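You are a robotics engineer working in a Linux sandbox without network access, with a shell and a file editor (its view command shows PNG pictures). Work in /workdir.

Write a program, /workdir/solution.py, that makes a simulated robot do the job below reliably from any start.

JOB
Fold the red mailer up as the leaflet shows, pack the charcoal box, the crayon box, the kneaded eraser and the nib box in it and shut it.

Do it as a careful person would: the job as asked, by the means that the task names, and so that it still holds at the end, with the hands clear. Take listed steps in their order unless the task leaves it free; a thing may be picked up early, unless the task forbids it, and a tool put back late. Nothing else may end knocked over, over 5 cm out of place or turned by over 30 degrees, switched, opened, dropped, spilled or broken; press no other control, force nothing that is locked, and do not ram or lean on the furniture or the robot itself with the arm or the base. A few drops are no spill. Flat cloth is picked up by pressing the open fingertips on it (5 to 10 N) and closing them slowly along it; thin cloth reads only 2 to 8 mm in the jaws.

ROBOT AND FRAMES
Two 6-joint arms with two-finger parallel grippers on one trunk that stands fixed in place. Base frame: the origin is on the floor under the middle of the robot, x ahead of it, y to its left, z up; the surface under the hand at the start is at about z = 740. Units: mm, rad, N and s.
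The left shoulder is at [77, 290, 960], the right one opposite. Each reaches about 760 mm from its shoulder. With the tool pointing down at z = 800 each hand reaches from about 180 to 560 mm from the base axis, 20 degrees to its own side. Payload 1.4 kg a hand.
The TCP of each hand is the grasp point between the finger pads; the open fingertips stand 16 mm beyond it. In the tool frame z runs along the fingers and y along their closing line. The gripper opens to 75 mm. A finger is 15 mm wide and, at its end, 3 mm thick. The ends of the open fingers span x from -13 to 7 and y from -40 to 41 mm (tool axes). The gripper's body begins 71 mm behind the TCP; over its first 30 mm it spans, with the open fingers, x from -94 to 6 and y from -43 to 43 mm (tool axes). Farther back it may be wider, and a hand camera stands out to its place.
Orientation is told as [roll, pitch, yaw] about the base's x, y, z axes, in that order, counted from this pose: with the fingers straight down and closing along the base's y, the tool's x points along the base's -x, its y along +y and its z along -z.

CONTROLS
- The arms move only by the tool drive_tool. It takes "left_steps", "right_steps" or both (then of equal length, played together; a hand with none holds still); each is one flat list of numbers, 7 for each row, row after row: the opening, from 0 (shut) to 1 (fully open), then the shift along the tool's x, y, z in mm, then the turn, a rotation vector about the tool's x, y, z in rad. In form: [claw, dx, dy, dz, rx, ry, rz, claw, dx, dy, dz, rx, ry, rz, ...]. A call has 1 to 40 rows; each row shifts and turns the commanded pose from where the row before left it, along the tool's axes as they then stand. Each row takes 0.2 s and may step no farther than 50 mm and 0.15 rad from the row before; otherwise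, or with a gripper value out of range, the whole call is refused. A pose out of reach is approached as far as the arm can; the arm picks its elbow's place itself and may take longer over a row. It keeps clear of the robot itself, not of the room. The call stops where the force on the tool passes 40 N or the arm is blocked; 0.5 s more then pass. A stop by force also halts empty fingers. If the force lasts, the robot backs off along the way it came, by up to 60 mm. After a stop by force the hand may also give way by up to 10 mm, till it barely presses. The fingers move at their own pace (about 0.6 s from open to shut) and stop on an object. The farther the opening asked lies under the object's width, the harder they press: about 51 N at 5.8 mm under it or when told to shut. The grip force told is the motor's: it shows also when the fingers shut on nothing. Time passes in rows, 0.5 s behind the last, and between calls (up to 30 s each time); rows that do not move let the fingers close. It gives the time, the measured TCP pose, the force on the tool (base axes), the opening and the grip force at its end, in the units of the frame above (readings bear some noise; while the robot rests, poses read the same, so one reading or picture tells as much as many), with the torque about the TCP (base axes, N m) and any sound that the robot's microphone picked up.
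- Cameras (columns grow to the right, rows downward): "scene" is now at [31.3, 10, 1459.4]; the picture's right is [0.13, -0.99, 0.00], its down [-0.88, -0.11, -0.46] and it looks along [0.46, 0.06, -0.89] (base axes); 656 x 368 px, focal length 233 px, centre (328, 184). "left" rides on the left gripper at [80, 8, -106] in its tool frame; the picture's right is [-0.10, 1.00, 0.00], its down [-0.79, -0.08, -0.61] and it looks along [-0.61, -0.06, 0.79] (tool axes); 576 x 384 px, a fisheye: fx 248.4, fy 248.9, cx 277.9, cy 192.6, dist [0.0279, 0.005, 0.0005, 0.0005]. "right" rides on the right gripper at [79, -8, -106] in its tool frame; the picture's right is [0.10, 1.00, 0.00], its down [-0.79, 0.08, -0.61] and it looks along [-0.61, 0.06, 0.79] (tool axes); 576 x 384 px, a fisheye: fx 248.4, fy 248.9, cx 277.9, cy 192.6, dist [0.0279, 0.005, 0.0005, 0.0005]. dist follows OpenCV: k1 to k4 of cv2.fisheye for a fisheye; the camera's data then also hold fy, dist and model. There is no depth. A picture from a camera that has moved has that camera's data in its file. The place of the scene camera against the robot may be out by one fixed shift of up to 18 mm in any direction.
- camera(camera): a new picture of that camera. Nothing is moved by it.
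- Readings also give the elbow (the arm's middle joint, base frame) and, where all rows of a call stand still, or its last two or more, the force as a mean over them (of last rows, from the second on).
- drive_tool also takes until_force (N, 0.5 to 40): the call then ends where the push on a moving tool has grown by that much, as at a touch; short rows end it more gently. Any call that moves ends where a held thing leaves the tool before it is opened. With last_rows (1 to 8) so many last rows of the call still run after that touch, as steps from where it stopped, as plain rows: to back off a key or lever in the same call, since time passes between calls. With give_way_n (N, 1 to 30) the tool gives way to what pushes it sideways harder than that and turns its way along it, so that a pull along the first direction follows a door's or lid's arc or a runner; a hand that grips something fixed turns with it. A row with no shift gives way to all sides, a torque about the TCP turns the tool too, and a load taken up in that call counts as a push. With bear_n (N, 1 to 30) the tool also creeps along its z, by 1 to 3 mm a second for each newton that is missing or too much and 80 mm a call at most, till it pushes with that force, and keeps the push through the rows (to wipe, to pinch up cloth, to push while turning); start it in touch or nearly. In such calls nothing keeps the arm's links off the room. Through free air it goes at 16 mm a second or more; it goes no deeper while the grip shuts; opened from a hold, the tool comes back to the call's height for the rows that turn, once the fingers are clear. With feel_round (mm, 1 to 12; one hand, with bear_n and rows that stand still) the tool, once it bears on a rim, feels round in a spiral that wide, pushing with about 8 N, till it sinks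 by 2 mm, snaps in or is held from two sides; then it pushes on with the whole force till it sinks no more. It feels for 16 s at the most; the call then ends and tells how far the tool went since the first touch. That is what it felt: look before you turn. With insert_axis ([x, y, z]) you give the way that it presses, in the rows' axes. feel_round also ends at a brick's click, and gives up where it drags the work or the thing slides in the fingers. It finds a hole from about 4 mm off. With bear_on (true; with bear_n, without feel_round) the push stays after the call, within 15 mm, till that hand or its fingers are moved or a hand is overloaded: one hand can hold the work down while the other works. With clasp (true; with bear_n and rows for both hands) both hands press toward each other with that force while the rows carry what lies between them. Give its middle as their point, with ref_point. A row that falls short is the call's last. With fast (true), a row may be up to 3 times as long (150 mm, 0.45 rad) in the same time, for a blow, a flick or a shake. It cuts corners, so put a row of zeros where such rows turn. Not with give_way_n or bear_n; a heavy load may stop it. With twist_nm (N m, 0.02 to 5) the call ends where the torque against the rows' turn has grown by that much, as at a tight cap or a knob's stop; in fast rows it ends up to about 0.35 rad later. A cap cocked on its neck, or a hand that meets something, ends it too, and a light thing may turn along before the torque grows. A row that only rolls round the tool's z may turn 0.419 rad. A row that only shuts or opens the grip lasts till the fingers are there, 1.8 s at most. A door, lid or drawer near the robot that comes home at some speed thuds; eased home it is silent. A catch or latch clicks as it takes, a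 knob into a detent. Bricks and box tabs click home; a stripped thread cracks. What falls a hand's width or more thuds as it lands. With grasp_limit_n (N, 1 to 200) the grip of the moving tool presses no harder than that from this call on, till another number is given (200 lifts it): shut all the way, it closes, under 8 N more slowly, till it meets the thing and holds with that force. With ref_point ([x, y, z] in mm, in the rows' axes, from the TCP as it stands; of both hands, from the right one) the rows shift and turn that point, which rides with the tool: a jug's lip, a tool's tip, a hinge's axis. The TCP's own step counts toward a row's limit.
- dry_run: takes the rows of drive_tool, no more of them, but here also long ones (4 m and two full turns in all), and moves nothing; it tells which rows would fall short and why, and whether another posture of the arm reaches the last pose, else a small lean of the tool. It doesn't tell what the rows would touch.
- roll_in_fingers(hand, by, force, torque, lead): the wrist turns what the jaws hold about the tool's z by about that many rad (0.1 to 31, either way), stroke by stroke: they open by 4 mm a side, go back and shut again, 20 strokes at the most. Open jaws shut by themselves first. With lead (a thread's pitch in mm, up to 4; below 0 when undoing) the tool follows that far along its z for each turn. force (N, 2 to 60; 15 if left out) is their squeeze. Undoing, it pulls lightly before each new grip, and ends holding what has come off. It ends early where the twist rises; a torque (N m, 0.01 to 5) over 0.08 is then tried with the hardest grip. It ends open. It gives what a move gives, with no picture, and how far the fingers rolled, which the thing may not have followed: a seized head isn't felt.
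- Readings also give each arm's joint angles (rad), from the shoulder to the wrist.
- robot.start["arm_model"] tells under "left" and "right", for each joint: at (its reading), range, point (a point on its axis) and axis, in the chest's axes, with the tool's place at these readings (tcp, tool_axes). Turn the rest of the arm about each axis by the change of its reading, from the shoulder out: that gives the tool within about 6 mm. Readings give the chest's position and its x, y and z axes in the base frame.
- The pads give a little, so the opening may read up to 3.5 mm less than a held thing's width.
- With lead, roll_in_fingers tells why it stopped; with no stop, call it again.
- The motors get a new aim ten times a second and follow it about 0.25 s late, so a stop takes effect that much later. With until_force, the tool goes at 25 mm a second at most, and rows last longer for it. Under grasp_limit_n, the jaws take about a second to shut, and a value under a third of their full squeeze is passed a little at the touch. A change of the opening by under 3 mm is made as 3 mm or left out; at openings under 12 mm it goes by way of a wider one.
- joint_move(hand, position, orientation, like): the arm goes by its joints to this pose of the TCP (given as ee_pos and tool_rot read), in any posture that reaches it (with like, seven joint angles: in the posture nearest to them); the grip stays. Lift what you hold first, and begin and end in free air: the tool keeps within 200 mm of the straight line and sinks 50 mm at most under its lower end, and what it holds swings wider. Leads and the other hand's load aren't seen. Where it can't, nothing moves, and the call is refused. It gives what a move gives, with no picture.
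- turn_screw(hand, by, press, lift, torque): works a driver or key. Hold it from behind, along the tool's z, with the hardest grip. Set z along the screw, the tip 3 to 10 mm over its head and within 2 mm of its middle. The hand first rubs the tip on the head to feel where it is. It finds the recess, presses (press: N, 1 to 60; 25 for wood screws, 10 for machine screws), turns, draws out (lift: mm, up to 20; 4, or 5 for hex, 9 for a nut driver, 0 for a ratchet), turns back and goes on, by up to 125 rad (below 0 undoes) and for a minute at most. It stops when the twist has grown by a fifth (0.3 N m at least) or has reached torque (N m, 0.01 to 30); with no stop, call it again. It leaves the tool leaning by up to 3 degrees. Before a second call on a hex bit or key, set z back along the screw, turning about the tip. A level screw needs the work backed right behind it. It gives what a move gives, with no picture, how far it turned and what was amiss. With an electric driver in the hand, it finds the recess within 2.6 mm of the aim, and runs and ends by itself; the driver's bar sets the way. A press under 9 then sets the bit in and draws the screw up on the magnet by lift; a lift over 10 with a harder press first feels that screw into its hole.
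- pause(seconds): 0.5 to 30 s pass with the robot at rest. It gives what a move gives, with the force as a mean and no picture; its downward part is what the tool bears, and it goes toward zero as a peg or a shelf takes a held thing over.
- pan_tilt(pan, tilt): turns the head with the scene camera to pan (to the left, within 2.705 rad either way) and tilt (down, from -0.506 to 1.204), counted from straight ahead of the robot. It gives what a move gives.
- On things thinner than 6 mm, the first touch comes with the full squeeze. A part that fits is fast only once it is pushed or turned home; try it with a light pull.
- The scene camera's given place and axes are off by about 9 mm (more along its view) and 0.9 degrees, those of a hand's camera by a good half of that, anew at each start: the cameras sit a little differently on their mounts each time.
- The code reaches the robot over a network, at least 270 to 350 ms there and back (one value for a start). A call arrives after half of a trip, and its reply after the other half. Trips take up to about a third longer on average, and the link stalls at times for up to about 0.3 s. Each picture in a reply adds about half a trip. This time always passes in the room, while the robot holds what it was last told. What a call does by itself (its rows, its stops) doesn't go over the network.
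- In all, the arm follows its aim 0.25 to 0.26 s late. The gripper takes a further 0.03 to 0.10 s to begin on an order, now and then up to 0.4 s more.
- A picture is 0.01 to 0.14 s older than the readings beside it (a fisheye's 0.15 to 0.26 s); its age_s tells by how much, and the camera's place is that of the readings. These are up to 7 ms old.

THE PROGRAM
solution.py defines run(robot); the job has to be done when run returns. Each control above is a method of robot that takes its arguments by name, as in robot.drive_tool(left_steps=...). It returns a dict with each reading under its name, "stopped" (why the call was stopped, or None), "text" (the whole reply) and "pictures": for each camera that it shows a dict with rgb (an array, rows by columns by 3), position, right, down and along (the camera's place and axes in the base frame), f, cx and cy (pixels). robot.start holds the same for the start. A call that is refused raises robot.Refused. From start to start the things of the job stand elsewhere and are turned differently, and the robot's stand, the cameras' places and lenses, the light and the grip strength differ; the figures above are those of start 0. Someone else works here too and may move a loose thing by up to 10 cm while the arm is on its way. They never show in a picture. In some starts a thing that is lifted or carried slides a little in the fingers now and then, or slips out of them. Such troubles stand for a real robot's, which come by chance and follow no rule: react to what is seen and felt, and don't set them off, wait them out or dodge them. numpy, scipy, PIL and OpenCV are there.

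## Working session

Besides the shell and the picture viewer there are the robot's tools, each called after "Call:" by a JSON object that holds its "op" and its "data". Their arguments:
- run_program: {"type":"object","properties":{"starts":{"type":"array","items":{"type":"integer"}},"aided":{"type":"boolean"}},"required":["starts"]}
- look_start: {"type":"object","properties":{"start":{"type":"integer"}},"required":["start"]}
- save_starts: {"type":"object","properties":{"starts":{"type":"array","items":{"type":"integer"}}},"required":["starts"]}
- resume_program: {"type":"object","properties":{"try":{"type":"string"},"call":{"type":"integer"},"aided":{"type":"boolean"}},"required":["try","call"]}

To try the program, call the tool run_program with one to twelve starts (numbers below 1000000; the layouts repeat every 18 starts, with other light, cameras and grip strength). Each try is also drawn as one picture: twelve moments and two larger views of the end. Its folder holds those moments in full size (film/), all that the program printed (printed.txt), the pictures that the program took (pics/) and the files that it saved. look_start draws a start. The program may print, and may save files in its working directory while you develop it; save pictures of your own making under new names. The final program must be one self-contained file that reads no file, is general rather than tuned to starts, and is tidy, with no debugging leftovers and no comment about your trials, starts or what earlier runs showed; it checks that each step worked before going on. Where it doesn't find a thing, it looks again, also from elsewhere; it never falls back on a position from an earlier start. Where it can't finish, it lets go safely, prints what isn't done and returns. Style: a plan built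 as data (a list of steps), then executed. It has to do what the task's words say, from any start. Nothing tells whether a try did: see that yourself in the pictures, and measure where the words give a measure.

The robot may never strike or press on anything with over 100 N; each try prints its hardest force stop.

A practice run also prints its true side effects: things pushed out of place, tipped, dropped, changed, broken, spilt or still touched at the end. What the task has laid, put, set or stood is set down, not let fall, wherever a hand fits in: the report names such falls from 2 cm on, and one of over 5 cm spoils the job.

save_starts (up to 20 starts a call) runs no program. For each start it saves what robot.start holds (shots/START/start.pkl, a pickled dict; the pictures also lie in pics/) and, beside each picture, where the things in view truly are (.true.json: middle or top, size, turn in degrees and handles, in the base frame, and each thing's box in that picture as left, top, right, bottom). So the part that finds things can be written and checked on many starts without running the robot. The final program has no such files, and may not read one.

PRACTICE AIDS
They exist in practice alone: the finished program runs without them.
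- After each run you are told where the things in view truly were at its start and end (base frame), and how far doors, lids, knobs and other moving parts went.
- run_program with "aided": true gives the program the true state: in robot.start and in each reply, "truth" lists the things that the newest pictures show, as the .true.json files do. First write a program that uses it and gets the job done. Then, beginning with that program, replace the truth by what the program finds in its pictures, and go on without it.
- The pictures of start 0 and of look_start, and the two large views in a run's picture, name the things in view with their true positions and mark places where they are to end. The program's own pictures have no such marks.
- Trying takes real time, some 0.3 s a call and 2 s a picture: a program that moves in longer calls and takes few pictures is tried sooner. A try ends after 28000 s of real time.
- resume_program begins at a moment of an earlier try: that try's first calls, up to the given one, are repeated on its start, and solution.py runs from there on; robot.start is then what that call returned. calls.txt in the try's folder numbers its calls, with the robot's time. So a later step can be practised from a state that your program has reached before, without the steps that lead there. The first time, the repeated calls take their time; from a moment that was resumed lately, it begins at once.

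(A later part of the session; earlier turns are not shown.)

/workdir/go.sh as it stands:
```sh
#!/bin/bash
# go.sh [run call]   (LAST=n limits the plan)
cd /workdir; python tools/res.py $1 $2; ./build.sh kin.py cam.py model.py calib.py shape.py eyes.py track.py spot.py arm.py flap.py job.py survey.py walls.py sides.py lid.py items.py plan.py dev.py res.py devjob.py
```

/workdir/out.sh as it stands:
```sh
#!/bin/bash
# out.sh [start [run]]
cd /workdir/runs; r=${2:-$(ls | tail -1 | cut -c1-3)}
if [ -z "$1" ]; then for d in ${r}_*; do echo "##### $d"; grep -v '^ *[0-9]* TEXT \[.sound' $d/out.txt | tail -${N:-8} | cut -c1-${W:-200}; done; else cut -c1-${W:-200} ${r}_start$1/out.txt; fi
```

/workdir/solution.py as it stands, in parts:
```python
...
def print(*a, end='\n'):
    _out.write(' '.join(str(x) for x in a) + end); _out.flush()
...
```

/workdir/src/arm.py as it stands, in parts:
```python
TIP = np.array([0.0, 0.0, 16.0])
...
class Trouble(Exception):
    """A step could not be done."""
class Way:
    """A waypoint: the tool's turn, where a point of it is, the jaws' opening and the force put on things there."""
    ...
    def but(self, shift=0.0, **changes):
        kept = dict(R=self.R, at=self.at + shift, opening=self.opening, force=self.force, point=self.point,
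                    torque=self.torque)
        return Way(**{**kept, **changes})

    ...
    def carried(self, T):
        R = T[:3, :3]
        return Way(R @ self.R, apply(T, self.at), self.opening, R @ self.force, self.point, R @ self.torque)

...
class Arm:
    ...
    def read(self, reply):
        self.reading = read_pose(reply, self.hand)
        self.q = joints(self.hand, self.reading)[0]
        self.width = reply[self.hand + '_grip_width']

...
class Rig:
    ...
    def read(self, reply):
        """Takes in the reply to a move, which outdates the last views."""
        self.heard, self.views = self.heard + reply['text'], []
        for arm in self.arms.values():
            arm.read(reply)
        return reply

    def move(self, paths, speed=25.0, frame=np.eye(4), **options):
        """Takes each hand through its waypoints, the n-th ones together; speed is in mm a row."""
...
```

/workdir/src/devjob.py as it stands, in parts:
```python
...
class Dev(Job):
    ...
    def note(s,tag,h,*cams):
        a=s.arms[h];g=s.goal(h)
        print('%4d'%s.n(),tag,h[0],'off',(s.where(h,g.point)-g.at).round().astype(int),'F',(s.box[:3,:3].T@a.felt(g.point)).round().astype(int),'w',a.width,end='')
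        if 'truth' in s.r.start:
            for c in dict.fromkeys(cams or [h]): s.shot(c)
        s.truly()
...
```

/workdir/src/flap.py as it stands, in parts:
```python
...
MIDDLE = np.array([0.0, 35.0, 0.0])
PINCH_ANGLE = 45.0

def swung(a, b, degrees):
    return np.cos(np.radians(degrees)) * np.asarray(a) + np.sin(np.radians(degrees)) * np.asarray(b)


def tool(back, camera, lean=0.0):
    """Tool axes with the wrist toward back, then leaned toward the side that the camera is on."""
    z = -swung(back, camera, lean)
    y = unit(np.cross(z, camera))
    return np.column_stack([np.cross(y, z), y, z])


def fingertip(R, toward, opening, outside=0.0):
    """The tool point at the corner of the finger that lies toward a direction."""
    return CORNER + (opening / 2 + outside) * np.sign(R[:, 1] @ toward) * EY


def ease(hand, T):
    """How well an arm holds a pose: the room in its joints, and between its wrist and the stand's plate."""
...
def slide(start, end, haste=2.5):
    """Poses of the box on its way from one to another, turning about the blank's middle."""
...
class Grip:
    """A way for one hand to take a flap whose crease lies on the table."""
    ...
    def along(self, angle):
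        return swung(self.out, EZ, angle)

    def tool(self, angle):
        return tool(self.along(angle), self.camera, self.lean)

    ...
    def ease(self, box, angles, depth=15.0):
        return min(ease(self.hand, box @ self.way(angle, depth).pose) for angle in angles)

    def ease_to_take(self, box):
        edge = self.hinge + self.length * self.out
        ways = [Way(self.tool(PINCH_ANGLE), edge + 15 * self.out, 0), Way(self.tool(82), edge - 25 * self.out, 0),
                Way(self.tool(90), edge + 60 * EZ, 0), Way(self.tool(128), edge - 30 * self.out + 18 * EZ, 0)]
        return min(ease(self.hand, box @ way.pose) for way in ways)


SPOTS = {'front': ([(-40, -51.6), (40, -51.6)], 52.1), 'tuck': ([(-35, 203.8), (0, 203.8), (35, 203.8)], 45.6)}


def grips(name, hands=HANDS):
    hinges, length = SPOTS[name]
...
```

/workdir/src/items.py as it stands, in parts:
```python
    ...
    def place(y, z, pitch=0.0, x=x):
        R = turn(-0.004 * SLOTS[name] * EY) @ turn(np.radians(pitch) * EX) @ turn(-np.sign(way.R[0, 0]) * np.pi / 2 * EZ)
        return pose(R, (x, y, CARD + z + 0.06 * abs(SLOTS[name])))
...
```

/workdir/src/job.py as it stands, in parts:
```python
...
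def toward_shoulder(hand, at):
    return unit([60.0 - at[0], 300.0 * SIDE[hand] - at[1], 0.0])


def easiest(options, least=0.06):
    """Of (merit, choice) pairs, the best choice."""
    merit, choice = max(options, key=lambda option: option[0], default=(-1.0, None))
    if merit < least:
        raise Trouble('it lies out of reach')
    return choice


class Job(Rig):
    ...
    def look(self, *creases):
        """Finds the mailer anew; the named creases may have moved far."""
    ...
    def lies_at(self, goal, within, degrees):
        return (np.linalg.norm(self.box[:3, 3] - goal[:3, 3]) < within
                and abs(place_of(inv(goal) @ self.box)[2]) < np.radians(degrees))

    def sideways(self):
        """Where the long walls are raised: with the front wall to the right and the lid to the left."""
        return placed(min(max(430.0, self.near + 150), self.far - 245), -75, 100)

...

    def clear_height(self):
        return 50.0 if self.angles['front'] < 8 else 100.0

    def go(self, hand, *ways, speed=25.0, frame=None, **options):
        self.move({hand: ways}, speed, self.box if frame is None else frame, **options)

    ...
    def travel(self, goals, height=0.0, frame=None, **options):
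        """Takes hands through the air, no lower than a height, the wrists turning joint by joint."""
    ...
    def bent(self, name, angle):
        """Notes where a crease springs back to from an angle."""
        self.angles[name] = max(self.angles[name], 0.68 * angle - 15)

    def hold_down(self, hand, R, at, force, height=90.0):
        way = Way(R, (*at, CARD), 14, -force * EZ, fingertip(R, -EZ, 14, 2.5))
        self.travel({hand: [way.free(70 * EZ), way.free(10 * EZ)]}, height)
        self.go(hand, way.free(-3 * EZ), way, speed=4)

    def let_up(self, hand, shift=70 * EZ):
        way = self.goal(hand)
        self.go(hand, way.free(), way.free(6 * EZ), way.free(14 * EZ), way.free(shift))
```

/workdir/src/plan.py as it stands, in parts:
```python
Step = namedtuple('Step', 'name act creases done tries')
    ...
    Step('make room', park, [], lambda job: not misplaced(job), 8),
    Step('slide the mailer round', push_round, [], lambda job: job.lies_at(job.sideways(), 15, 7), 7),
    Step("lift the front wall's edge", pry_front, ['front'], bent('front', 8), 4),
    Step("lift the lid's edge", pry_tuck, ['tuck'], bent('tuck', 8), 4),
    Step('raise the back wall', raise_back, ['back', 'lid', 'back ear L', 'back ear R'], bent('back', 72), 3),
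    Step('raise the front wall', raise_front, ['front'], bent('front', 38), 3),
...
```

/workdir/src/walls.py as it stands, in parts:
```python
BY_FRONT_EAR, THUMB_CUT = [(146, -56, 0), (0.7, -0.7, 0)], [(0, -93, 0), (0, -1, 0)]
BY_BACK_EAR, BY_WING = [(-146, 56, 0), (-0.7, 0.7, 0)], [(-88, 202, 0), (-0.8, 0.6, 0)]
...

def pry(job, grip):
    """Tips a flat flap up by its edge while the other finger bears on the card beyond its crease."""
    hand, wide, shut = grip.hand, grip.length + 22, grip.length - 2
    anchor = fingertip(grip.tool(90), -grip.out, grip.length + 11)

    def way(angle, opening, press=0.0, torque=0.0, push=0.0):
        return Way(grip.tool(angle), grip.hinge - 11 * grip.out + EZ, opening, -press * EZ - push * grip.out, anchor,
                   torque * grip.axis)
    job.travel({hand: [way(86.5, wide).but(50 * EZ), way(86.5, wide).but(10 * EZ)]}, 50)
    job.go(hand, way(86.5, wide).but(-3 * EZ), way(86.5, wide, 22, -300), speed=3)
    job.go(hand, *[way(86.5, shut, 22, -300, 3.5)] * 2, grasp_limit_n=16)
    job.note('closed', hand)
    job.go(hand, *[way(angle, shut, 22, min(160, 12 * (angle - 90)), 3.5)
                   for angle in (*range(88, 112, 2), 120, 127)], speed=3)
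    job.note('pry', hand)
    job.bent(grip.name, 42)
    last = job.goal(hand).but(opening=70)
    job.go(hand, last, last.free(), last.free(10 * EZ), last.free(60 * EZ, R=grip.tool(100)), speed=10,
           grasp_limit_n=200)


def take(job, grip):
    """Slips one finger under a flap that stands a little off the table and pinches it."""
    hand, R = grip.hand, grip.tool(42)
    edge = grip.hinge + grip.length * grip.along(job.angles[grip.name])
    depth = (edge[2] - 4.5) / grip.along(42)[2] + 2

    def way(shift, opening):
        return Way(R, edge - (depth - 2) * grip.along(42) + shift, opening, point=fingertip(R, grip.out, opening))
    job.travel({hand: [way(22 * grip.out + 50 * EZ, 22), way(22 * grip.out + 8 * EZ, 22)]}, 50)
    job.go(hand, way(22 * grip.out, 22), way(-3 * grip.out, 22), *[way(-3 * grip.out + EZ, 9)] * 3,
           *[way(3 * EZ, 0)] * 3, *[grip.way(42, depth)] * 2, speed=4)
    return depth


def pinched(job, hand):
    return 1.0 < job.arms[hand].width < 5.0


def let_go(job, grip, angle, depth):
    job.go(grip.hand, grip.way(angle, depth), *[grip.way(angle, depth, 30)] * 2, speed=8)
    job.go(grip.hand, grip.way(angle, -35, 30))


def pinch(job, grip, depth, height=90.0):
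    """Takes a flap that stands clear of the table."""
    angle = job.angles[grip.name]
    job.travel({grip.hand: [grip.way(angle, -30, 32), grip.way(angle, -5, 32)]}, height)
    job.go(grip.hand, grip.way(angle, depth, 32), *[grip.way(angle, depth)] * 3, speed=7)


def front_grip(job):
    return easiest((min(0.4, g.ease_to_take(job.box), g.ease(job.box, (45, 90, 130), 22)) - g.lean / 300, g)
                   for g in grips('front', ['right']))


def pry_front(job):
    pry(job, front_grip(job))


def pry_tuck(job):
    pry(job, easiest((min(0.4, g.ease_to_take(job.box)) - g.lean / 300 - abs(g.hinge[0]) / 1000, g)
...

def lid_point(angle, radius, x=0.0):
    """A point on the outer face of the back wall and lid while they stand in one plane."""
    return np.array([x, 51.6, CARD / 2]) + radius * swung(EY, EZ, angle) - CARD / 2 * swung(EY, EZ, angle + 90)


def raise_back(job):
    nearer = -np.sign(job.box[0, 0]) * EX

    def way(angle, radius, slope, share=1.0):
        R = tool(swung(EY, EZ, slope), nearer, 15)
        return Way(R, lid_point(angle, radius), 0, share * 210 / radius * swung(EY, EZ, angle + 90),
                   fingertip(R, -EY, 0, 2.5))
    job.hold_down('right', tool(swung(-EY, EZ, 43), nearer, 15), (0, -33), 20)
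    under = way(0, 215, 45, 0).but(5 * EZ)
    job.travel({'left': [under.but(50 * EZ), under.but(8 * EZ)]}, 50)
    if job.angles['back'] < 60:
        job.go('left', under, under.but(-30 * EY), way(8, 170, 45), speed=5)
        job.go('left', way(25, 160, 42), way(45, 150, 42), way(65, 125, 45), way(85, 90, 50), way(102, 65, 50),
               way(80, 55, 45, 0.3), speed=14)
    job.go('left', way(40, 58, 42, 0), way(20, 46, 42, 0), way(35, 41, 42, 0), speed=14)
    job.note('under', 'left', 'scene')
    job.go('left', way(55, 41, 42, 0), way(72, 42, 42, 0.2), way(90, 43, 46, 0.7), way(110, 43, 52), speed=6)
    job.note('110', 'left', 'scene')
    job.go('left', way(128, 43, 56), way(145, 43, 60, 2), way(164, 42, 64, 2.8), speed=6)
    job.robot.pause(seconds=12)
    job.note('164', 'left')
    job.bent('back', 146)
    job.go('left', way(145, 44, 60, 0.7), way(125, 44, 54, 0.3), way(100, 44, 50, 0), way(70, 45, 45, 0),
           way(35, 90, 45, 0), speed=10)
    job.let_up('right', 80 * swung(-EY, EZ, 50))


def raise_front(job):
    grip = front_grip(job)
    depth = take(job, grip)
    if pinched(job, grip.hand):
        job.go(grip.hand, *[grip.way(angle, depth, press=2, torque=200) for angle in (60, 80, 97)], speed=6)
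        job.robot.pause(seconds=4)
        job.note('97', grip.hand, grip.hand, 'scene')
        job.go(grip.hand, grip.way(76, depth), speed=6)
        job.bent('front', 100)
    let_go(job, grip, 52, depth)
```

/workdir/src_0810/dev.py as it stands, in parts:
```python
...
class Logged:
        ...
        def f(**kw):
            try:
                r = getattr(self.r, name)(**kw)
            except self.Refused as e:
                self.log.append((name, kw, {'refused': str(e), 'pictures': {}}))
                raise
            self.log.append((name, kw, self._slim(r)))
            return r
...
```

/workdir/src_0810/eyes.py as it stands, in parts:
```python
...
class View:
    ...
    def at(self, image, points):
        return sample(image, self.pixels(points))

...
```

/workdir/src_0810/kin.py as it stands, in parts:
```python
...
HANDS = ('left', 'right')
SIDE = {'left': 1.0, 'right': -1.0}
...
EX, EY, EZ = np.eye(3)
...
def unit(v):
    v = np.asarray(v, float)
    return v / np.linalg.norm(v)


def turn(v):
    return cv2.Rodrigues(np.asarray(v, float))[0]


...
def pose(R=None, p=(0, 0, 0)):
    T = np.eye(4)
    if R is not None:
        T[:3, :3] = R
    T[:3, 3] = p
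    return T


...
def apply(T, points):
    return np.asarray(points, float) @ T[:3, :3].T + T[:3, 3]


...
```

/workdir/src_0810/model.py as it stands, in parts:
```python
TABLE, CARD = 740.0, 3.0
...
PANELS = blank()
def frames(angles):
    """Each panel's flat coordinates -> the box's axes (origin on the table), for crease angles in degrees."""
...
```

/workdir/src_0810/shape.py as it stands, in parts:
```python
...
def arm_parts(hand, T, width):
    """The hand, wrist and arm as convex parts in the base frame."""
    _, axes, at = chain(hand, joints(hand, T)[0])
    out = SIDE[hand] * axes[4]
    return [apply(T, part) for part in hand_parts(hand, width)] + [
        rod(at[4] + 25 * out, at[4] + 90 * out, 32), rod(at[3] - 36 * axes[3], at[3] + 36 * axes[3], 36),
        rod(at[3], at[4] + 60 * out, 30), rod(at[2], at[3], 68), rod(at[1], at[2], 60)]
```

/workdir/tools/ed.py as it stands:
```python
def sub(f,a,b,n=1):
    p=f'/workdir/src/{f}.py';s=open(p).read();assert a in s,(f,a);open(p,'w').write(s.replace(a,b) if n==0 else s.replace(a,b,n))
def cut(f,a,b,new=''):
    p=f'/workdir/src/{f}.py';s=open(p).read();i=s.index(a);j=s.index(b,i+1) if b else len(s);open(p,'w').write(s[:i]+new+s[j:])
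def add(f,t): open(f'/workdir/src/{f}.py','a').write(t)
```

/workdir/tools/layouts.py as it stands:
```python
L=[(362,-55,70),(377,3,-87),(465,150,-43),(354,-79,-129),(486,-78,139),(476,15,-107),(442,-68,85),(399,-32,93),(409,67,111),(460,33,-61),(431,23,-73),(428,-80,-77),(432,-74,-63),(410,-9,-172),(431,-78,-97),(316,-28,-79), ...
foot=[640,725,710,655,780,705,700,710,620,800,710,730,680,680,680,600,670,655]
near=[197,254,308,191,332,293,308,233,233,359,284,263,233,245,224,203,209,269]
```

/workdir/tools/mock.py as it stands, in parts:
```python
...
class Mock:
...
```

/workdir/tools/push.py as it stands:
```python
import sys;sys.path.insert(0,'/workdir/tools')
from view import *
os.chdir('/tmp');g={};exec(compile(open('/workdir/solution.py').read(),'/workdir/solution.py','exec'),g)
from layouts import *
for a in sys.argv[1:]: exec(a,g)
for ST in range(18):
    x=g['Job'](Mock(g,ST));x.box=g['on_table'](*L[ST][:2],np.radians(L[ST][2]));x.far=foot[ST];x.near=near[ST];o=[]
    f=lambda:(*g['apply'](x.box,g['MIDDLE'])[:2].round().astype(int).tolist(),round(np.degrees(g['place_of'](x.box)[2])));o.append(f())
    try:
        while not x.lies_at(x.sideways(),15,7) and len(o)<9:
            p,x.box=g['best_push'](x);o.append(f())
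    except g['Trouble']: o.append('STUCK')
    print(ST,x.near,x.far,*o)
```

```bash
cd /workdir; for s in 1 3 4 8 11; do echo "#### $s"; W=150 ./out.sh $s | awk '/slide the/{p=1} p{print} / 164 /{exit}' | head -32; done; W=150 ./out.sh 13 | awk '/slide the/{p=1} p{print}' | head -24
```

```text
#### 1
== 95 slide the mailer round t=233
  98 pushed l off [3 1 2] F [-1  0 -1] w 0.0 | true [-12 -15 -16]  
  99 pushed r off [ 3 -1  6] F [ 1  0 -2] w 0.0 | true [-12 -15 -16]  
 105 look q 0.93 moved [-11 -14 -15]  | true [ 0 -1 -1]  
== 105 slide the mailer round t=257
 107 pushed l off [2 2 2] F [ 0  0 -1] w 0.0 | true [-4 -5 -6]  
 108 pushed r off [ 3 -3  5] F [ 1  1 -2] w 0.0 | true [-4 -5 -6]  
 114 look q 0.93 moved [-3 -4 -5]  | true [ 0 -1  0]  
== 114 lift the front wall's edge t=271
 117 closed r off [2 0 5] F [  0   5 -24] w 64.4 | true [ 0 -3  0]  
 119 pry r off [-3 -6 -1] F [ -1   4 -20] w 49.6 | true [ 0 -1  0]  {'front': 39}
 125 look q 0.93 moved [1 3 0] {'front': 14} | true [ 0 -1  0]  {'front': 15}
== 125 lift the lid's edge t=295
 128 closed l off [-2 -1  1] F [  1  -5 -24] w 61.0 | true [0 2 0]  
 130 pry l off [-3  8 -2] F [ -1  -3 -21] w 43.3 | true [0 0 0]  {'tuck': 41}
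 136 look q 0.93 moved [0 0 0] {'tuck': 15} | true [-1 -1  0]  {'tuck': 18}
== 136 raise the back wall t=320
 142 under l off [-1  2 -1] F [ 0 -1 -1] w 0.0 | true [ 0 -1  0]  {'back': 54}
 144 110 l off [-2  2 -4] F [ 0 -4 -1] w 0.0 | true [ 0 -1  0]  {'back': 106}
 147 164 l off [-2  7 11] F [  1  -8 -19] w 0.0 | true [ 0 -1  0]  {'back ear L': -25, 'back': 145, 'lid': -13, 'tuck': 11, 'back ear R': -25}
#### 3
== 83 slide the mailer round t=208
  85 pushed l off [-18   4   2] F [ 2 -1 -2] w 0.0 | true [ -7 -17 -10]  
  86 pushed r off [ -2 -40   2] F [ 0  5 -5] w 0.0 | true [ -7 -17 -10]  
  92 look q 0.91 moved [ -6 -20  -8]  | true [0 0 1]  
== 92 slide the mailer round t=231
  94 pushed l off [1 4 2] F [ 0 -1 -1] w 0.0 | true [13  4 -2]  
  95 pushed r off [ 5 -1  3] F [ 0  0 -1] w 0.0 | true [13  4 -2]  
 101 look q 0.94 moved [11  4 -3]  | true [2 0 1]  
== 101 lift the front wall's edge t=251
 104 closed r off [0 2 0] F [  0   5 -21] w 65.8 | true [ 2 -1  1]  
 106 pry r off [-1 -6 -3] F [ -1   4 -20] w 49.7 | true [2 0 1]  {'front': 40}
 112 look q 0.93 moved [0 3 0] {'front': 15} | true [1 0 1]  {'front': 16}
== 112 lift the lid's edge t=275
 115 closed l off [0 1 2] F [  1  -6 -25] w 59.3 | true [2 3 1]  
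 117 pry l off [-4  9 -2] F [ -1  -3 -21] w 43.7 | true [1 1 1]  {'tuck': 42}
 123 look q 0.92 moved [0 1 0] {'tuck': 14} | true [2 0 1]  {'tuck': 18}
== 123 raise the back wall t=300
 129 under l off [  0  14 -12] F [-1 -3  0] w 0.0 | true [ 3 -2  0]  {'lid': 60, 'back': 13}
 131 110 l off [  3  49 -30] F [ -1 -14  -5] w 0.0 | true [  4 -13  -1]  {'lid': 70, 'back': 18}
 134 164 l off [  4  78 -13] F [ -1 -15 -24] w 0.0 | true [  4 -14  -1]  {'lid': 103, 'back': 3}
#### 4
== 178 slide the mailer round t=400
 180 pushed l off [ 3 -1  5] F [ 0 -1 -2] w 0.0 | true [22  8 17]  
 181 pushed r off [ 2 -6  2] F [ 0  1 -2] w 0.0 | true [22  8 17]  
 187 look q 0.93 moved [22  7 16]  | true [0 0 0]  
== 187 slide the mailer round t=425
 189 pushed l off [2 0 5] F [ 1 -1 -2] w 0.0 | true [ 8 27 15]  
 190 pushed r off [11 -4  2] F [-1  1  0] w 0.0 | true [ 8 27 15]  
 196 look q 0.93 moved [ 7 27 14]  | true [1 1 1]  
== 196 slide the mailer round t=448
 198 pushed l off [0 1 5] F [ 1 -1 -3] w 0.0 | true [ 7 11  7]  
 199 pushed r off [ 5 -5  2] F [ 0  1 -1] w 0.0 | true [ 7 11  7]  
 205 look q 0.93 moved [ 6 10  6]  | true [1 1 1]  
== 205 lift the front wall's edge t=462
 208 closed r off [ 0  1 -1] F [  0   5 -21] w 65.3 | true [ 1 -1  1]  
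 210 pry r off [ 0 -2 -4] F [ -1   4 -20] w 47.8 | true [1 2 0]  {'front': 13}
 216 look q 0.94 moved [ 0  4 -1] {'front': 13} | true [1 1 0]  
== 216 lift the lid's edge t=486
 219 closed l off [ 1 -1  6] F [  1  -5 -25] w 59.0 | true [1 3 0]  
 221 pry l off [-4  9 -1] F [  0  -3 -21] w 43.7 | true [1 2 0]  {'tuck': 42}
 227 look q 0.93 moved [0 1 0] {'tuck': 15} | true [1 0 0]  {'tuck': 17}
== 227 raise the back wall t=511
 233 under l off [  2  14 -10] F [ 0 -5 -2] w 0.0 | true [1 0 0]  {'lid': 60, 'back': 16}
 235 110 l off [  6  39 -24] F [  0 -12  -5] w 0.0 | true [  4 -20  -1]  {'back': 24}
 238 164 l off [  6  70 -11] F [ -1 -13 -23] w 0.0 | true [  4 -20  -1]  {'lid': 100, 'back': 2}
#### 8
== 70 slide the mailer round t=173
  73 pushed l off [-43  84   2] F [ 13 -12 -17] w 0.0 | true [-21  35  16]  
  74 pushed r off [ 2 -4  2] F [ 0  1 -2] w 0.0 | true [-20  34  16]  
  80 look q 0.92 moved [-7 14  6]  | true [-1 -1 -1]  
== 80 slide the mailer round t=200
  82 pushed l off [-7  8  2] F [ 1 -1 -1] w 0.0 | true [-6  6  4]  
  83 pushed r off [1 3 2] F [0 0 0] w 0.0 | true [-6  6  4]  
  89 look q 0.93 moved [-5  7  4]  | true [-1 -1  0]  
== 89 lift the front wall's edge t=214
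  92 closed r off [-3  2  0] F [  0   5 -20] w 68.8 | true [-1 -3  0]  
  94 pry r off [-3  2 -3] F [  0   3 -21] w 49.6 | true [-1 -2  0]  {'front': 17}
 100 look q 0.92 moved [0 0 0] {'front': 16} | true [-1 -1  0]  
== 100 lift the lid's edge t=238
 103 closed l off [-1  1  2] F [  0  -5 -24] w 53.8 | true [0 3 0]  
 105 pry l off [-2 10 -1] F [  0  -4 -20] w 42.4 | true [-1  2  0]  {'tuck': 42}
 111 look q 0.91 moved [ 0 -4 -1] {'tuck': 14} | true [-1 -1 -1]  {'tuck': 16}
== 111 raise the back wall t=264
 117 under l off [ -2  14 -13] F [ 1 -6 -4] w 0.0 | true [-1 -2 -1]  {'back': 14, 'lid': 60, 'tuck': 20}
 119 110 l off [  1  51 -35] F [  0 -14  -7] w 0.0 | true [  1 -14  -1]  {'back': 10, 'lid': 77}
 122 164 l off [  0  77 -14] F [  0 -15 -28] w 0.0 | true [  1 -15  -1]  {'back': 1, 'lid': 104}
#### 11
== 106 slide the mailer round t=272
 108 pushed l off [4 2 2] F [-1  0  0] w 0.0 | true [ 29  36 -40]  
 109 pushed r off [1 0 5] F [ 0  0 -1] w 0.0 | true [ 29  36 -40]  
 115 look q 0.92 moved [ 28  36 -40]  | true [0 0 0]  
== 115 slide the mailer round t=297
 117 pushed l off [4 0 2] F [-1  0  0] w 0.0 | true [  7  -4 -17]  
 118 pushed r off [ 2 -3  5] F [ 0  0 -1] w 0.0 | true [  7  -4 -17]  
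 124 look q 0.93 moved [  8  -4 -17]  | true [0 0 0]  
== 124 slide the mailer round t=315
 126 pushed l off [2 5 2] F [-1 -1  0] w 0.0 | true [ 9  4 -4]  
 127 pushed r off [ 2 -5  4] F [ 0  1 -1] w 0.0 | true [ 9  4 -4]  
 133 look q 0.93 moved [10  4 -4]  | true [ 0  1 -1]  
== 133 lift the front wall's edge t=331
 136 closed r off [0 2 2] F [  0   5 -22] w 63.2 | true [ 0 -1 -1]  
 138 pry r off [-2 -5 -2] F [ -1   4 -20] w 49.9 | true [ 0 -1 -1]  {'front': 40}
 144 look q 0.93 moved [0 1 0] {'front': 15} | true [0 1 0]  {'front': 16}
== 144 lift the lid's edge t=356
 147 closed l off [-3 -2  2] F [  1  -5 -25] w 58.5 | true [0 3 0]  
 149 pry l off [-3 -4 -3] F [  0  -2 -22] w 42.4 | true [0 4 0]  
 155 look q 0.93 moved [0 4 0] {'tuck': 2} | true [0 0 0]  
== 155 lift the lid's edge t=381
 158 closed l off [-1 -2  2] F [  1  -5 -24] w 58.6 | true [1 3 0]  
 160 pry l off [-2  7 -2] F [ -1  -3 -21] w 43.1 | true [0 2 0]  {'tuck': 44}
 166 look q 0.93 moved [0 1 0] {'tuck': 17} | true [ 0  0 -1]  {'tuck': 19}
== 166 raise the back wall t=407
 172 under l off [  0  15 -10] F [ 0 -4  0] w 0.0 | true [ 0  0 -1]  {'back': 14, 'lid': 61}
 174 110 l off [  5  43 -23] F [  0 -14  -5] w 0.0 | true [  2 -16  -2]  {'back': 25}
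 177 164 l off [  5  73 -14] F [  0 -14 -22] w 0.0 | true [  3 -16  -2]  {'back': 3, 'lid': 101}
== 95 slide the mailer round t=238
  97 TEXT ['stopped in row 27 (left hand): the arm was blocked (hand on something outsi']
slide the mailer round: a move was cut short: stopped in row 27 (left hand): the arm was blocked (hand on something outside); the commanded pose is no
    ['push_round:1143', 'move:1846', 'move:733', 'play:751']
 106 look q 0.88 moved [ 49 -15 -34]  | true [0 1 0]  
== 106 slide the mailer round t=268
 108 pushed l off [ 2 -2  5] F [-1 -1 -2] w 0.0 | true [35 15 10]  
 109 pushed r off [-5 -4  2] F [ 1  1 -1] w 0.0 | true [35 15 10]  
 115 look q 0.92 moved [35 13 10]  | true [0 0 0]  
== 115 slide the mailer round t=288
 117 TEXT ['stopped in row 32 (left hand): the force on the tool passed its limit at 40']
slide the mailer round: a move was cut short: stopped in row 32 (left hand): the force on the tool passed its limit at 40 N (the readings are from aft
    ['push_round:1143', 'move:1846', 'move:733', 'play:751']
 126 look q 0.86 moved [ -9  59 -54]  | true [-1  0  0] z 2 tilt 1 {'back ear R': 10}
== 126 slide the mailer round t=322
 128 TEXT ['stopped in row 21 (left hand): the force on the tool passed its limit at 40']
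slide the mailer round: a move was cut short: stopped in row 21 (left hand): the force on the tool passed its limit at 40 N (the readings are from aft
    ['push_round:1143', 'move:1846', 'move:733', 'play:751']
 137 look q 0.86 moved [ 3  2 -5]  | true [-1 -1  0] z 3 tilt 2 
== 137 slide the mailer round t=353
 139 TEXT ['stopped in row 21 (left hand): the force on the tool passed its limit at 40']
slide the mailer round: a move was cut short: stopped in row 21 (left hand): the force on the tool passed its limit at 40 N (the readings are from aft
    ['push_round:1143', 'move:1846', 'move:733', 'play:751']
 148 look q 0.84 moved [-1  7 -3]  | true [-1  0  0] z 3 tilt 2 
```

```bash
cd /workdir && cat > /tmp/e.py <<'EOF'
import sys;sys.path.insert(0,'/workdir/tools')
from ed import *
cut('flap',"    def ease_to_take",None,'''    def ways_to_take(self):
        edge = self.hinge + self.length * self.out
        return [Way(self.tool(PINCH_ANGLE), edge + 15 * self.out, 0), self.way(PINCH_ANGLE, 15)]

    def ways_to_pry(self):
        return [Way(self.tool(angle), self.hinge + radius * self.out + z * EZ, 0)
                for angle, radius, z in ((82, -11, 0), (90, 55, 0), (90, 25, 60), (128, 20, 18))]


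SPOTS = {'front': ([(-40, -51.6), (40, -51.6)], 52.1), 'tuck': ([(-35, 203.8), (0, 203.8), (35, 203.8)], 45.6),
         **{name + tag: ([(s * x, y)], length) for tag, s in ((' L', -1), (' R', 1)) for name, x, y, length in (
             ('front ear', 94.8, -73, 46.7), ('back ear', 94.8, 73, 46.7), ('wing', 86.9, 164, 43.1))}}


def grips(name, hands=HANDS):
    hinges, length = SPOTS[name]
    return [Grip(hand, name, hinge + 4 * camera * PANELS[name][2][:2], length, camera, lean)
            for hand in hands for hinge in hinges for camera in (-1, 1) for lean in (0, 18, 32)]
''')
sub('flap',"PINCH_ANGLE = 45.0","PINCH_ANGLE = 42.0")
sub('job',"    def clear_height",'''    def room(self, hand, ways, box=None):
        """The least ease of some ways, counting also the table's edge, the leaflet and the other hand's place."""
        rooms = []
        for way in [way.carried(self.box if box is None else box) for way in ways]:
            x, y, z = np.vstack(arm_parts(hand, way.pose, 0)[:-2]).T
            gaps = way.at[0] - self.near, self.far - (x - 0.15 * (z - TABLE)).max(), 220 + (y * SIDE[hand]).min()
            rooms.append(min(ease(hand, way.pose), min(gaps) / 100))
        return min(rooms)

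    def clear_height''')
cut('walls','BY_FRONT_EAR','def pry(','')
cut('walls','def take(','def pinched','''def take(job, grip):
    """Slips one finger under a flap that stands a little off the table and pinches it; gives how deep, and the way back."""
    hand, R = grip.hand, grip.tool(PINCH_ANGLE)
    edge = grip.hinge + grip.length * grip.along(job.angles[grip.name])
    depth = min(24.0, (edge[2] - 4.5) / grip.along(PINCH_ANGLE)[2] + 2)

    def way(shift, opening):
        return Way(R, edge + (depth - 2) * R[:, 2] + shift, opening, point=fingertip(R, grip.out, opening))
    above = [way(22 * grip.out + 50 * EZ, 22), way(22 * grip.out + 8 * EZ, 22)]
    under = [way(22 * grip.out, 22), way(-3 * grip.out, 22), *[way(-3 * grip.out + EZ, 9)] * 3, *[way(3 * EZ, 0)] * 3]
    job.travel({hand: above}, 50)
    job.go(hand, *under, *[grip.way(PINCH_ANGLE, depth)] * 2, speed=4)
    job.note('taken', hand, 'scene')
    if not pinched(job, hand):
        raise Trouble('the flap was missed')
    return depth, (above + under)[::-1]


def best_carry(job):
    """The flap and grip by which the flat blank can be slid farthest on its way, and that stretch of the way."""
    path, options = slide(job.box, job.sideways()), []
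    for grip in [grip for name in SPOTS for grip in grips(name)]:
        lifted = job.angles[grip.name] >= LIFTED
        least = job.room(grip.hand, grip.ways_to_take() + grip.ways_to_pry() * (not lifted))
        for count, box in enumerate(path, 1):
            least = min(0.4, least, job.room(grip.hand, grip.ways_to_take(), box))
            if least < 0.15:
                break
            options.append((count * (1 + lifted + (grip.name in ('front', 'tuck'))) + least - grip.lean / 300, (grip, path[:count])))
    return easiest(options)


def slide_round(job):
    grip, path = best_carry(job)
    if job.angles[grip.name] < LIFTED:
        pry(job, grip)
    else:
        depth, back = take(job, grip)
        job.move({grip.hand: [grip.way(PINCH_ANGLE, depth).but(2 * EZ).carried(box) for box in path]}, 14)
        job.box = path[-1]
        job.note('slid', grip.hand, 'scene')
        job.go(grip.hand, *back, speed=8)
    job.look(grip.name)


''')
cut('walls','def front_grip','def lid_point','''def best_grip(job, name, hand):
    return easiest((min(0.4, job.room(hand, g.ways_to_take() + g.ways_to_pry())) - g.lean / 300 - abs(g.hinge[0]) / 1000, g)
                   for g in grips(name, [hand]))


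def lift_edge(job, name, hand):
    pry(job, best_grip(job, name, hand))


def hold_floor(job, y):
    job.hold_down('right', tool(swung(-EY, EZ, 43), -EX, 15), (0, y), 20)


def draw_back_up(job):
    """Draws the lid up by its flap, taut, so that it is the back wall's crease that gives."""
    def way(grip, angle, depth, share=0.0, opening=0.0):
        ahead, T = swung(EY, EZ, angle + 15), frames({'back': angle, 'lid': 12 * share})['lid']
        held = grip.way(max(PINCH_ANGLE - angle - 12 * share, 12), depth, opening).carried(T @ pose(None, -CARD / 2 * EZ))
        return held.but(force=5 * share * ahead)
    grip = easiest((min(0.4, job.room('left', g.ways_to_take() + [way(g, angle, 15, 1) for angle in (30, 60, 95)]))
                    - g.lean / 300 - abs(g.hinge[0]) / 1000, g) for g in grips('tuck', ['left']))
    hold_floor(job, 0)
    depth, _ = take(job, grip)
    job.go('left', *[way(grip, angle, depth, min(1, angle / 20)) for angle in range(10, 96, 12)], speed=12)
    job.note('drawn', 'left', 'scene')
    job.bent('back', 95)
    job.go('left', way(grip, 70, depth, 0.5), way(grip, 48, depth), *[way(grip, 48, depth, opening=40)] * 2,
           way(grip, 48, -30, opening=40), way(grip, 25, -40, opening=40), speed=14)
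    job.let_up('right', 80 * swung(-EY, EZ, 50))


''')
sub('walls',"def pry(","LIFTED = 9.0\n\n\ndef pry(")
sub('walls',"    nearer = -np.sign(job.box[0, 0]) * EX\n\n","")
sub('walls',"slope), nearer, 15)","slope), -EX, 15)")
cut('walls',"    job.hold_down('right', tool(swung(-EY, EZ, 43), nearer","    job.note('under'","""    hold_floor(job, -33)
    job.travel({'left': [way(8, 170, 42, 0)]}, 50)
    job.go('left', way(13, 80, 42, 0), way(20, 46, 42, 0), way(35, 41, 42, 0), speed=14)
""")
cut('walls',"def raise_front",None,'''def raise_front(job):
    grip = best_grip(job, 'front', 'right')
    depth, _ = take(job, grip)
    job.go(grip.hand, *[grip.way(angle, depth, press=2, torque=200) for angle in (60, 80, 97)], speed=6)
    job.robot.pause(seconds=4)
    job.note('97', grip.hand, grip.hand, 'scene')
    job.go(grip.hand, grip.way(76, depth), speed=6)
    job.bent('front', 100)
    let_go(job, grip, 52, depth)
''')
cut('plan',"    Step('slide the mailer round'","    Step('raise the back wall'",'''    Step('slide the mailer round', slide_round, list(SPOTS), lambda job: job.lies_at(job.sideways(), 15, 7), 16),
    Step("lift the front wall's edge", partial(lift_edge, name='front', hand='right'), ['front'], bent('front', LIFTED), 5),
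    Step("lift the lid's edge", partial(lift_edge, name='tuck', hand='left'), ['tuck'], bent('tuck', LIFTED), 5),
    Step('draw the back wall up', draw_back_up, ['back', 'lid', 'tuck'], bent('back', 25), 3),
''')
EOF
python /tmp/e.py; ./go.sh; python - <<'EOF'
s=open('/workdir/tools/push.py').read()
s=s.replace("p,x.box=g['best_push'](x);o.append(f())","G,p=g['best_carry'](x);x.box=p[-1];x.angles[G.name]=15;o.append('%s %s %d'%(G.hand[0],G.name,G.lean)+str(f()))")
open('/workdir/tools/push.py','w').write(s)
EOF
time python tools/push.py
```

```text
0 197 640 (329, -43, 70) l back ear R 32(395, -75, 43) r front 32(395, -75, 10)
1 254 725 (412, 5, -87) r back ear R 32(425, -52, -59) r front ear R 32(427, -64, -45) STUCK
2 308 710 (489, 176, -43) l front 18(480, 106, -37) r front 18(458, -75, 10)
3 191 655 (381, -101, -129) l back ear L 32(410, -75, -70) l back ear L 0(410, -75, -49) STUCK
4 332 780 (463, -104, 139) STUCK
5 293 705 (509, 5, -107) l back ear L 32(447, -70, -63) l back ear L 0(444, -74, -41) STUCK
6 308 700 (407, -65, 85) r front ear L 18(455, -75, 37) r front ear L 0(455, -75, 30) r front 32(455, -75, 10)
7 233 710 (364, -34, 93) r front ear L 18(430, -75, 45) r front ear L 0(430, -75, 38) r front 32(430, -75, 10)
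8 233 620 (376, 54, 111) r front ear L 32(375, -75, 60) r front ear L 0(375, -75, 46) r front 32(375, -75, 10)
9 359 800 (491, 50, -61) r front ear R 32(495, 19, -54) STUCK
10 284 710 (464, 33, -73) r front ear R 32(439, -57, -45) STUCK
11 263 730 (462, -72, -77) r front ear R 32(435, -75, -48) STUCK
12 233 680 (463, -58, -63) r front ear R 32(447, -67, -48) STUCK
13 245 680 (415, -44, -172) l front 32(426, -67, 136) r wing L 32(429, -73, 99) l back ear R 32(430, -75, 47) l wing R 32(430, -75, 40) r front 32(430, -75, 10)
14 224 680 (466, -82, -97) r front ear R 32(430, -75, -47) STUCK
15 203 600 (350, -21, -79) r back ear R 32(353, -55, -57) r front ear R 32(355, -72, -35) l tuck 32(355, -75, -5) l tuck 0(355, -75, 10)
16 209 670 (361, -51, -67) r back ear R 32(390, -62, -53) r front ear R 32(400, -66, -46) STUCK
17 269 655 (498, 128, -80) r front ear R 32(413, -67, -45) STUCK
real	0m50.796s
user	0m50.851s
sys	0m0.068s
```

```bash
cd /workdir && cat > /tmp/f.py <<'EOF'
import sys;sys.path.insert(0,'/workdir/tools')
from view import *
os.chdir('/tmp');g={};exec(compile(open('/workdir/solution.py').read(),'/workdir/solution.py','exec'),g)
x=g['Job'](Mock(g,1));x.far=700;x.near=280
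for X,Y in((440,-75),(440,40)):
  print(X,Y,'   ',*['%4d'%a for a in range(-110,20,10)])
  for n in g['SPOTS']:
    for h in g['HANDS']:
        o=[]
        for a in range(-110,20,10):
            b=g['placed'](X,Y,a+90)
            t=[(x.room(h,G.ways_to_take(),b),x.room(h,G.ways_to_pry(),b)) for G in g['grips'](n,[h])]
            f=lambda v:'.' if v<0.05 else str(min(9,int(v*20)))
            o.append(f(max(v[0] for v in t))+f(max(v[1] for v in t)))
        if any(s[0]!='.' for s in o): print('%-11s'%n,h[0],*['%4s'%s for s in o])
EOF
python /tmp/f.py
```

```text
440 -75     -110 -100  -90  -80  -70  -60  -50  -40  -30  -20  -10    0   10
front       r   17   .5   .3   .3   .1   ..   51   94   97   99   99   99   99
tuck        l   ..   ..   ..   ..   ..   ..   .4   .9   79   99   99   99   99
front ear L l   99   97   94   4.   ..   ..   ..   ..   ..   ..   ..   ..   ..
back ear L  l   94   93   91   9.   9.   9.   9.   5.   ..   ..   .2   .2   .1
back ear L  r   ..   .1   .4   .6   .9   .9   .9   .9   19   16   .3   .2   .1
wing L      l   1.   6.   9.   9.   9.   9.   9.   9.   6.   ..   .2   .3   ..
wing L      r   ..   ..   ..   ..   .1   .3   .5   .5   25   .4   .4   .3   ..
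front ear R r   ..   44   99   99   99   99   59   .9   .9   .8   .3   ..   ..
back ear R  r   99   99   99   99   99   39   .9   .6   .4   .1   ..   ..   ..
wing R      r   94   94   95   75   25   .4   .1   ..   ..   ..   ..   ..   ..
440 40     -110 -100  -90  -80  -70  -60  -50  -40  -30  -20  -10    0   10
front       r   .5   .4   .3   .3   ..   ..   4.   9.   9.   91   94   97   99
tuck        l   ..   ..   ..   ..   ..   .2   .6   .9   39   99   99   99   99
front ear L l   99   99   97   44   ..   ..   ..   ..   ..   ..   ..   .2   .4
back ear L  l   99   99   99   98   97   95   82   3.   ..   ..   .3   .2   .1
wing L      l   24   73   93   92   92   91   91   9.   5.   ..   .1   .3   ..
front ear R r   ..   41   95   98   99   99   99   29   .9   .7   .2   ..   ..
back ear R  r   9.   92   94   95   97   58   .6   .3   ..   ..   ..   ..   ..
wing R      r   9.   9.   9.   7.   2.   ..   ..   ..   ..   ..   ..   ..   ..
```

```bash
cd /workdir && python - <<'EOF'
import sys;sys.path.insert(0,'/workdir/tools')
from ed import *
sub('walls',"job.room(grip.hand, grip.ways_to_take(), box))","job.room(grip.hand, [grip.way(SLIDE_ANGLE, depth) for depth in (20, -35)], box))")
sub('walls',"LIFTED = 9.0","LIFTED, SLIDE_ANGLE = 9.0, 65.0")
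EOF
./go.sh; python tools/push.py > /tmp/a.txt & python tools/push.py SLIDE_ANGLE=75 > /tmp/b.txt; wait; cat /tmp/a.txt /tmp/b.txt
```

```text
0 197 640 (329, -43, 70) r front ear L 18(395, -75, 17)
1 254 725 (412, 5, -87) l back ear L 18(430, -75, -32) l tuck 32(430, -75, 10)
2 308 710 (489, 176, -43) l front 18(472, 36, -31) r front 0(458, -75, 10)
3 191 655 (381, -101, -129) l back ear L 32(410, -75, -41) l back ear L 32(410, -75, 10)
4 332 780 (463, -104, 139) STUCK
5 293 705 (509, 5, -107) l back ear L 32(443, -75, -41) l back ear L 18(443, -75, 10)
6 308 700 (407, -65, 85) r front ear L 18(455, -75, 10)
7 233 710 (364, -34, 93) r front ear L 18(430, -75, 10)
8 233 620 (376, 54, 111) r front ear L 32(375, -75, 24) r front 18(375, -75, 10)
9 359 800 (491, 50, -61) r front ear R 32(500, -13, -47) STUCK
10 284 710 (464, 33, -73) r front ear R 32(434, -75, -32) l tuck 32(434, -75, 10)
11 263 730 (462, -72, -77) r front ear R 32(430, -75, -34) l tuck 32(430, -75, 10)
12 233 680 (463, -58, -63) r front ear R 32(430, -75, -34) l tuck 32(430, -75, 10)
13 245 680 (415, -44, -172) l front 32(427, -70, 129) r back ear L 32(430, -75, 62) r back ear L 0(430, -75, 25) r front 32(430, -75, 10)
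14 224 680 (466, -82, -97) r front ear R 32(430, -75, -33) l tuck 32(430, -75, 10)
15 203 600 (350, -21, -79) r back ear R 32(355, -75, -35) l tuck 32(355, -75, -5) l tuck 0(355, -75, 10)
16 209 670 (361, -51, -67) r back ear R 32(405, -67, -46) r front ear R 32(417, -72, -32) l tuck 32(425, -75, 10)
17 269 655 (498, 128, -80) r front ear R 32(410, -75, -25) l tuck 18(410, -75, 10)
0 197 640 (329, -43, 70) r front ear L 18(395, -75, 17)
1 254 725 (412, 5, -87) l back ear L 18(430, -75, -32) l tuck 32(430, -75, 10)
2 308 710 (489, 176, -43) l front 18(472, 36, -31) r front 0(458, -75, 10)
3 191 655 (381, -101, -129) l back ear L 32(410, -75, -41) l back ear L 32(410, -75, 10)
4 332 780 (463, -104, 139) STUCK
5 293 705 (509, 5, -107) l back ear L 32(443, -75, -41) l back ear L 32(443, -75, 10)
6 308 700 (407, -65, 85) r front ear L 18(455, -75, 10)
7 233 710 (364, -34, 93) r front ear L 18(430, -75, 10)
8 233 620 (376, 54, 111) r front ear L 32(375, -75, 24) r front 18(375, -75, 10)
9 359 800 (491, 50, -61) r front ear R 32(504, -44, -40) STUCK
10 284 710 (464, 33, -73) r front ear R 32(434, -75, -18) l tuck 18(434, -75, 10)
11 263 730 (462, -72, -77) r front ear R 32(430, -75, -19) l tuck 18(430, -75, 10)
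12 233 680 (463, -58, -63) r front ear R 32(430, -75, -19) l tuck 18(430, -75, 10)
13 245 680 (415, -44, -172) r tuck 18(430, -75, 114) r back ear L 18(430, -75, 32) l tuck 0(430, -75, 10)
14 224 680 (466, -82, -97) r front ear R 32(430, -75, -19) l tuck 18(430, -75, 10)
15 203 600 (350, -21, -79) r back ear R 32(355, -75, -12) r front 18(355, -75, 10)
16 209 670 (361, -51, -67) r back ear R 32(419, -73, -39) STUCK
17 269 655 (498, 128, -80) r front ear R 32(410, -75, -18) l tuck 18(410, -75, 10)
```

```bash
cd /workdir && cp src/walls.py /workdir/tools/walls_pinchslide.txt && python - <<'EOF'
import sys;sys.path.insert(0,'/workdir/tools')
from ed import *
cut('walls','def best_carry','def pinched','')
sub('walls',"LIFTED, SLIDE_ANGLE = 9.0, 65.0\n",'''BY_FRONT_EAR, THUMB_CUT = [(150, -60, 0), (0.7, -0.7, 0)], [(0, -99, 0), (0, -1, 0)]
BY_BACK_EAR, BY_WING = [(-150, 60, 0), (-0.7, 0.7, 0)], [(-95, 202, 0), (-0.8, 0.6, 0)]
OPPOSITE_NOOKS = [(np.array(pair) * (s, 1, 1), trust) for s in (-1, 1) for *pair, trust in (
    (BY_FRONT_EAR, BY_BACK_EAR, 0.4), (BY_FRONT_EAR, BY_WING, 0.4), (THUMB_CUT, BY_WING, 0.15))]
LIFTED = 9.0


def pusher(job, hand, at, out, path):
    """The ease of a fingertip that follows a nook of the blank's outline, and its ways: in, along the path and out."""
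    def way(spot, heading):
        home = toward_shoulder(hand, spot)
        tilt = np.interp(np.hypot(spot[0] - 60, spot[1] - 300 * SIDE[hand]), (400, 620), (0, 46))
        R = tool(swung(EZ, home, tilt), turn(np.radians(heading) * EZ) @ home)
        return Way(R, spot + 1.2 * EZ, 0, point=TIP + min(1.0, tilt / 12) * (fingertip(R, -EZ, 0, 2.5 * bool(heading)) - TIP))
    spots = [apply(job.box, at + 22 * out), *[apply(box, at) for box in [job.box] + path], apply(path[-1], at + 12 * out)]
    options = []
    for heading in (0, -45, 45, -90, 90):
        ways = [way(spot, heading) for spot in spots]
        room = min(0.35, *[ease(hand, way.pose) - (not job.near + 5 < way.at[0] < job.far - 12) for way in ways])
        options.append((room - abs(heading) / 3000, ways))
    return max(options, key=lambda option: option[0])


def best_push(job):
    """The ways of two fingertips, in opposite nooks, that take the blank farthest, and where it then lies."""
    path = slide(job.box, job.sideways())
    while path:
        options = []
        for (nooks, trust), hands in product(OPPOSITE_NOOKS, (HANDS, HANDS[::-1])):
            across = SIDE[hands[0]] * unit(nooks[0, 0] - nooks[1, 0])
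            if min(box[1, :3] @ across for box in [job.box] + path) > 0.5:
                rooms, ways = zip(*[pusher(job, hand, *nook, path) for hand, nook in zip(hands, nooks)])
                options.append((min(trust, *rooms), dict(zip(hands, ways))))
        with suppress(Trouble):
            return easiest(options, 0.12), path[-1]
        path.pop()
    raise Trouble('the mailer lies out of reach')


def push_round(job):
    """Slides and turns the flat blank between two fingertips that skim the table."""
    paths, end = best_push(job)
    job.travel({hand: [ways[0].but(50 * EZ), ways[0].but(12 * EZ)] for hand, ways in paths.items()}, 60, np.eye(4))
    job.move({hand: [ways[0].but(4 * EZ), *ways[:-1], ways[-2]] for hand, ways in paths.items()}, 9)
    job.box = end
    job.note('pushed', 'left')
    job.note('pushed', 'right')
    job.move({hand: [ways[-1].but(3 * EZ), ways[-1].but(60 * EZ)] for hand, ways in paths.items()}, 14)
''')
sub('plan',"slide_round, list(SPOTS), lambda job: job.lies_at(job.sideways(), 15, 7), 16","push_round, [], lambda job: job.lies_at(job.sideways(), 15, 7), 8")
cut('flap',"SPOTS = ","def grips","SPOTS = {'front': ([(-40, -51.6), (40, -51.6)], 52.1), 'tuck': ([(-35, 203.8), (0, 203.8), (35, 203.8)], 45.6)}\n\n\n")
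sub('flap',"hinge + 4 * camera * PANELS[name][2][:2]","hinge")
EOF
LAST=10 ./go.sh; for i in 3 4 8 15; do LAST=10 python tools/check.py $i 2>&1 | grep -v " card \| LID \|park:\|stand_aside" | cut -c1-170|tail -12; done
```

```text
21 push_round:1159/play:742 ['left', 'right'] arms 99 upper upper stand 18 body low 42 f-2 room 0.30 far -60
22 home:949/play:742 ['left', 'right'] arms 97 m5 upper stand 20 body low 122 f-2 room 0.27 far -72
call 39 it lies out of reach draw the back wall up {'left': array([-0.  ,  0.22,  1.82,  1.09,  1.57, -0.  ]), 'right': array([-0.  ,  0.22,  1.82,  1.09,  1.57, -0.  ])}
call 32 it lies out of reach draw the back wall up {'left': array([-0.  ,  0.22,  1.82,  1.09,  1.57, -0.  ]), 'right': array([-0.  ,  0.22,  1.82,  1.09,  1.57, -0.  ])}
27 lift_edge:1223/pry:1171/play:742 ['left'] arms 99 upper upper stand 15 cam low 33 f+2 room 0.79 far -208
28 lift_edge:1223/pry:1172/play:742 ['left'] arms 99 upper upper stand 18 cam low 36 f+2 room 0.80 far -210
call 32 it lies out of reach draw the back wall up {'left': array([-0.  ,  0.22,  1.82,  1.09,  1.57, -0.  ]), 'right': array([-0.  ,  0.22,  1.82,  1.09,  1.57, -0.  ])}
22 push_round:1159/play:742 ['left', 'right'] arms 99 upper upper stand 13 body low 39 f+2 room 0.36 far -30
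23 home:949/play:742 ['left', 'right'] arms 99 upper upper stand 15 body low 120 f+2 room 0.33 far -42
call 36 it lies out of reach draw the back wall up {'left': array([-0.  ,  0.22,  1.82,  1.09,  1.57, -0.  ]), 'right': array([-0.  ,  0.22,  1.82,  1.09,  1.57, -0.  ])}
```

```bash
cd /workdir && python - <<'EOF'
import sys;sys.path.insert(0,'/workdir/tools')
from ed import *
cut('walls','''    def way(grip, angle, depth, share''',"    job.let_up('right'",'''    def way(grip, angle, depth, share=0.0, opening=0.0):
        T = frames({'back': angle, 'lid': 10 * share})['lid'] @ pose(None, -CARD / 2 * EZ)
        tuck = np.interp(angle, (0, 20, 50, 100), (PINCH_ANGLE, 26, 16, 2)) - 10 * share
        return grip.way(tuck, depth, opening).carried(T).but(force=5 * share * swung(EY, EZ, angle + 22))
    grip = easiest((min(0.4, job.room('left', g.ways_to_take()), *[ease('left', job.box @ way(g, a, 15).pose) for a in (50, 100)])
                    - g.lean / 300 - abs(g.hinge[0]) / 1000, g) for g in grips('tuck', ['left']))
    hold_floor(job, 0)
    depth, _ = take(job, grip)
    job.go('left', *[way(grip, angle, depth, min(1, angle / 20)) for angle in range(10, 101, 10)], speed=12)
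    job.note('drawn', 'left', 'scene')
    job.bent('back', 100)
    job.go('left', way(grip, 85, depth, 0.7), way(grip, 70, depth, 0.4), way(grip, 52, depth),
           *[way(grip, 52, depth, opening=40)] * 2, way(grip, 52, -30, opening=40), way(grip, 25, -40, opening=40), speed=14)
''')
EOF
LAST=10 ./go.sh; for i in 3 4 8 15; do LAST=10 python tools/check.py $i 2>&1 | grep -v " card \| LID \|park:\|stand_aside" | cut -c1-170|tail -12; done
```

```text
21 push_round:1159/play:742 ['left', 'right'] arms 99 upper upper stand 18 body low 42 f-2 room 0.30 far -60
22 home:949/play:742 ['left', 'right'] arms 97 m5 upper stand 20 body low 122 f-2 room 0.27 far -72
call 39 it lies out of reach draw the back wall up {'left': array([-0.  ,  0.22,  1.82,  1.09,  1.57, -0.  ]), 'right': array([-0.  ,  0.22,  1.82,  1.09,  1.57, -0.  ])}
call 32 it lies out of reach draw the back wall up {'left': array([-0.  ,  0.22,  1.82,  1.09,  1.57, -0.  ]), 'right': array([-0.  ,  0.22,  1.82,  1.09,  1.57, -0.  ])}
27 lift_edge:1223/pry:1171/play:742 ['left'] arms 99 upper upper stand 15 cam low 33 f+2 room 0.79 far -208
28 lift_edge:1223/pry:1172/play:742 ['left'] arms 99 upper upper stand 18 cam low 36 f+2 room 0.80 far -210
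call 32 it lies out of reach draw the back wall up {'left': array([-0.  ,  0.22,  1.82,  1.09,  1.57, -0.  ]), 'right': array([-0.  ,  0.22,  1.82,  1.09,  1.57, -0.  ])}
22 push_round:1159/play:742 ['left', 'right'] arms 99 upper upper stand 13 body low 39 f+2 room 0.36 far -30
23 home:949/play:742 ['left', 'right'] arms 99 upper upper stand 15 body low 120 f+2 room 0.33 far -42
call 36 it lies out of reach draw the back wall up {'left': array([-0.  ,  0.22,  1.82,  1.09,  1.57, -0.  ]), 'right': array([-0.  ,  0.22,  1.82,  1.09,  1.57, -0.  ])}
```

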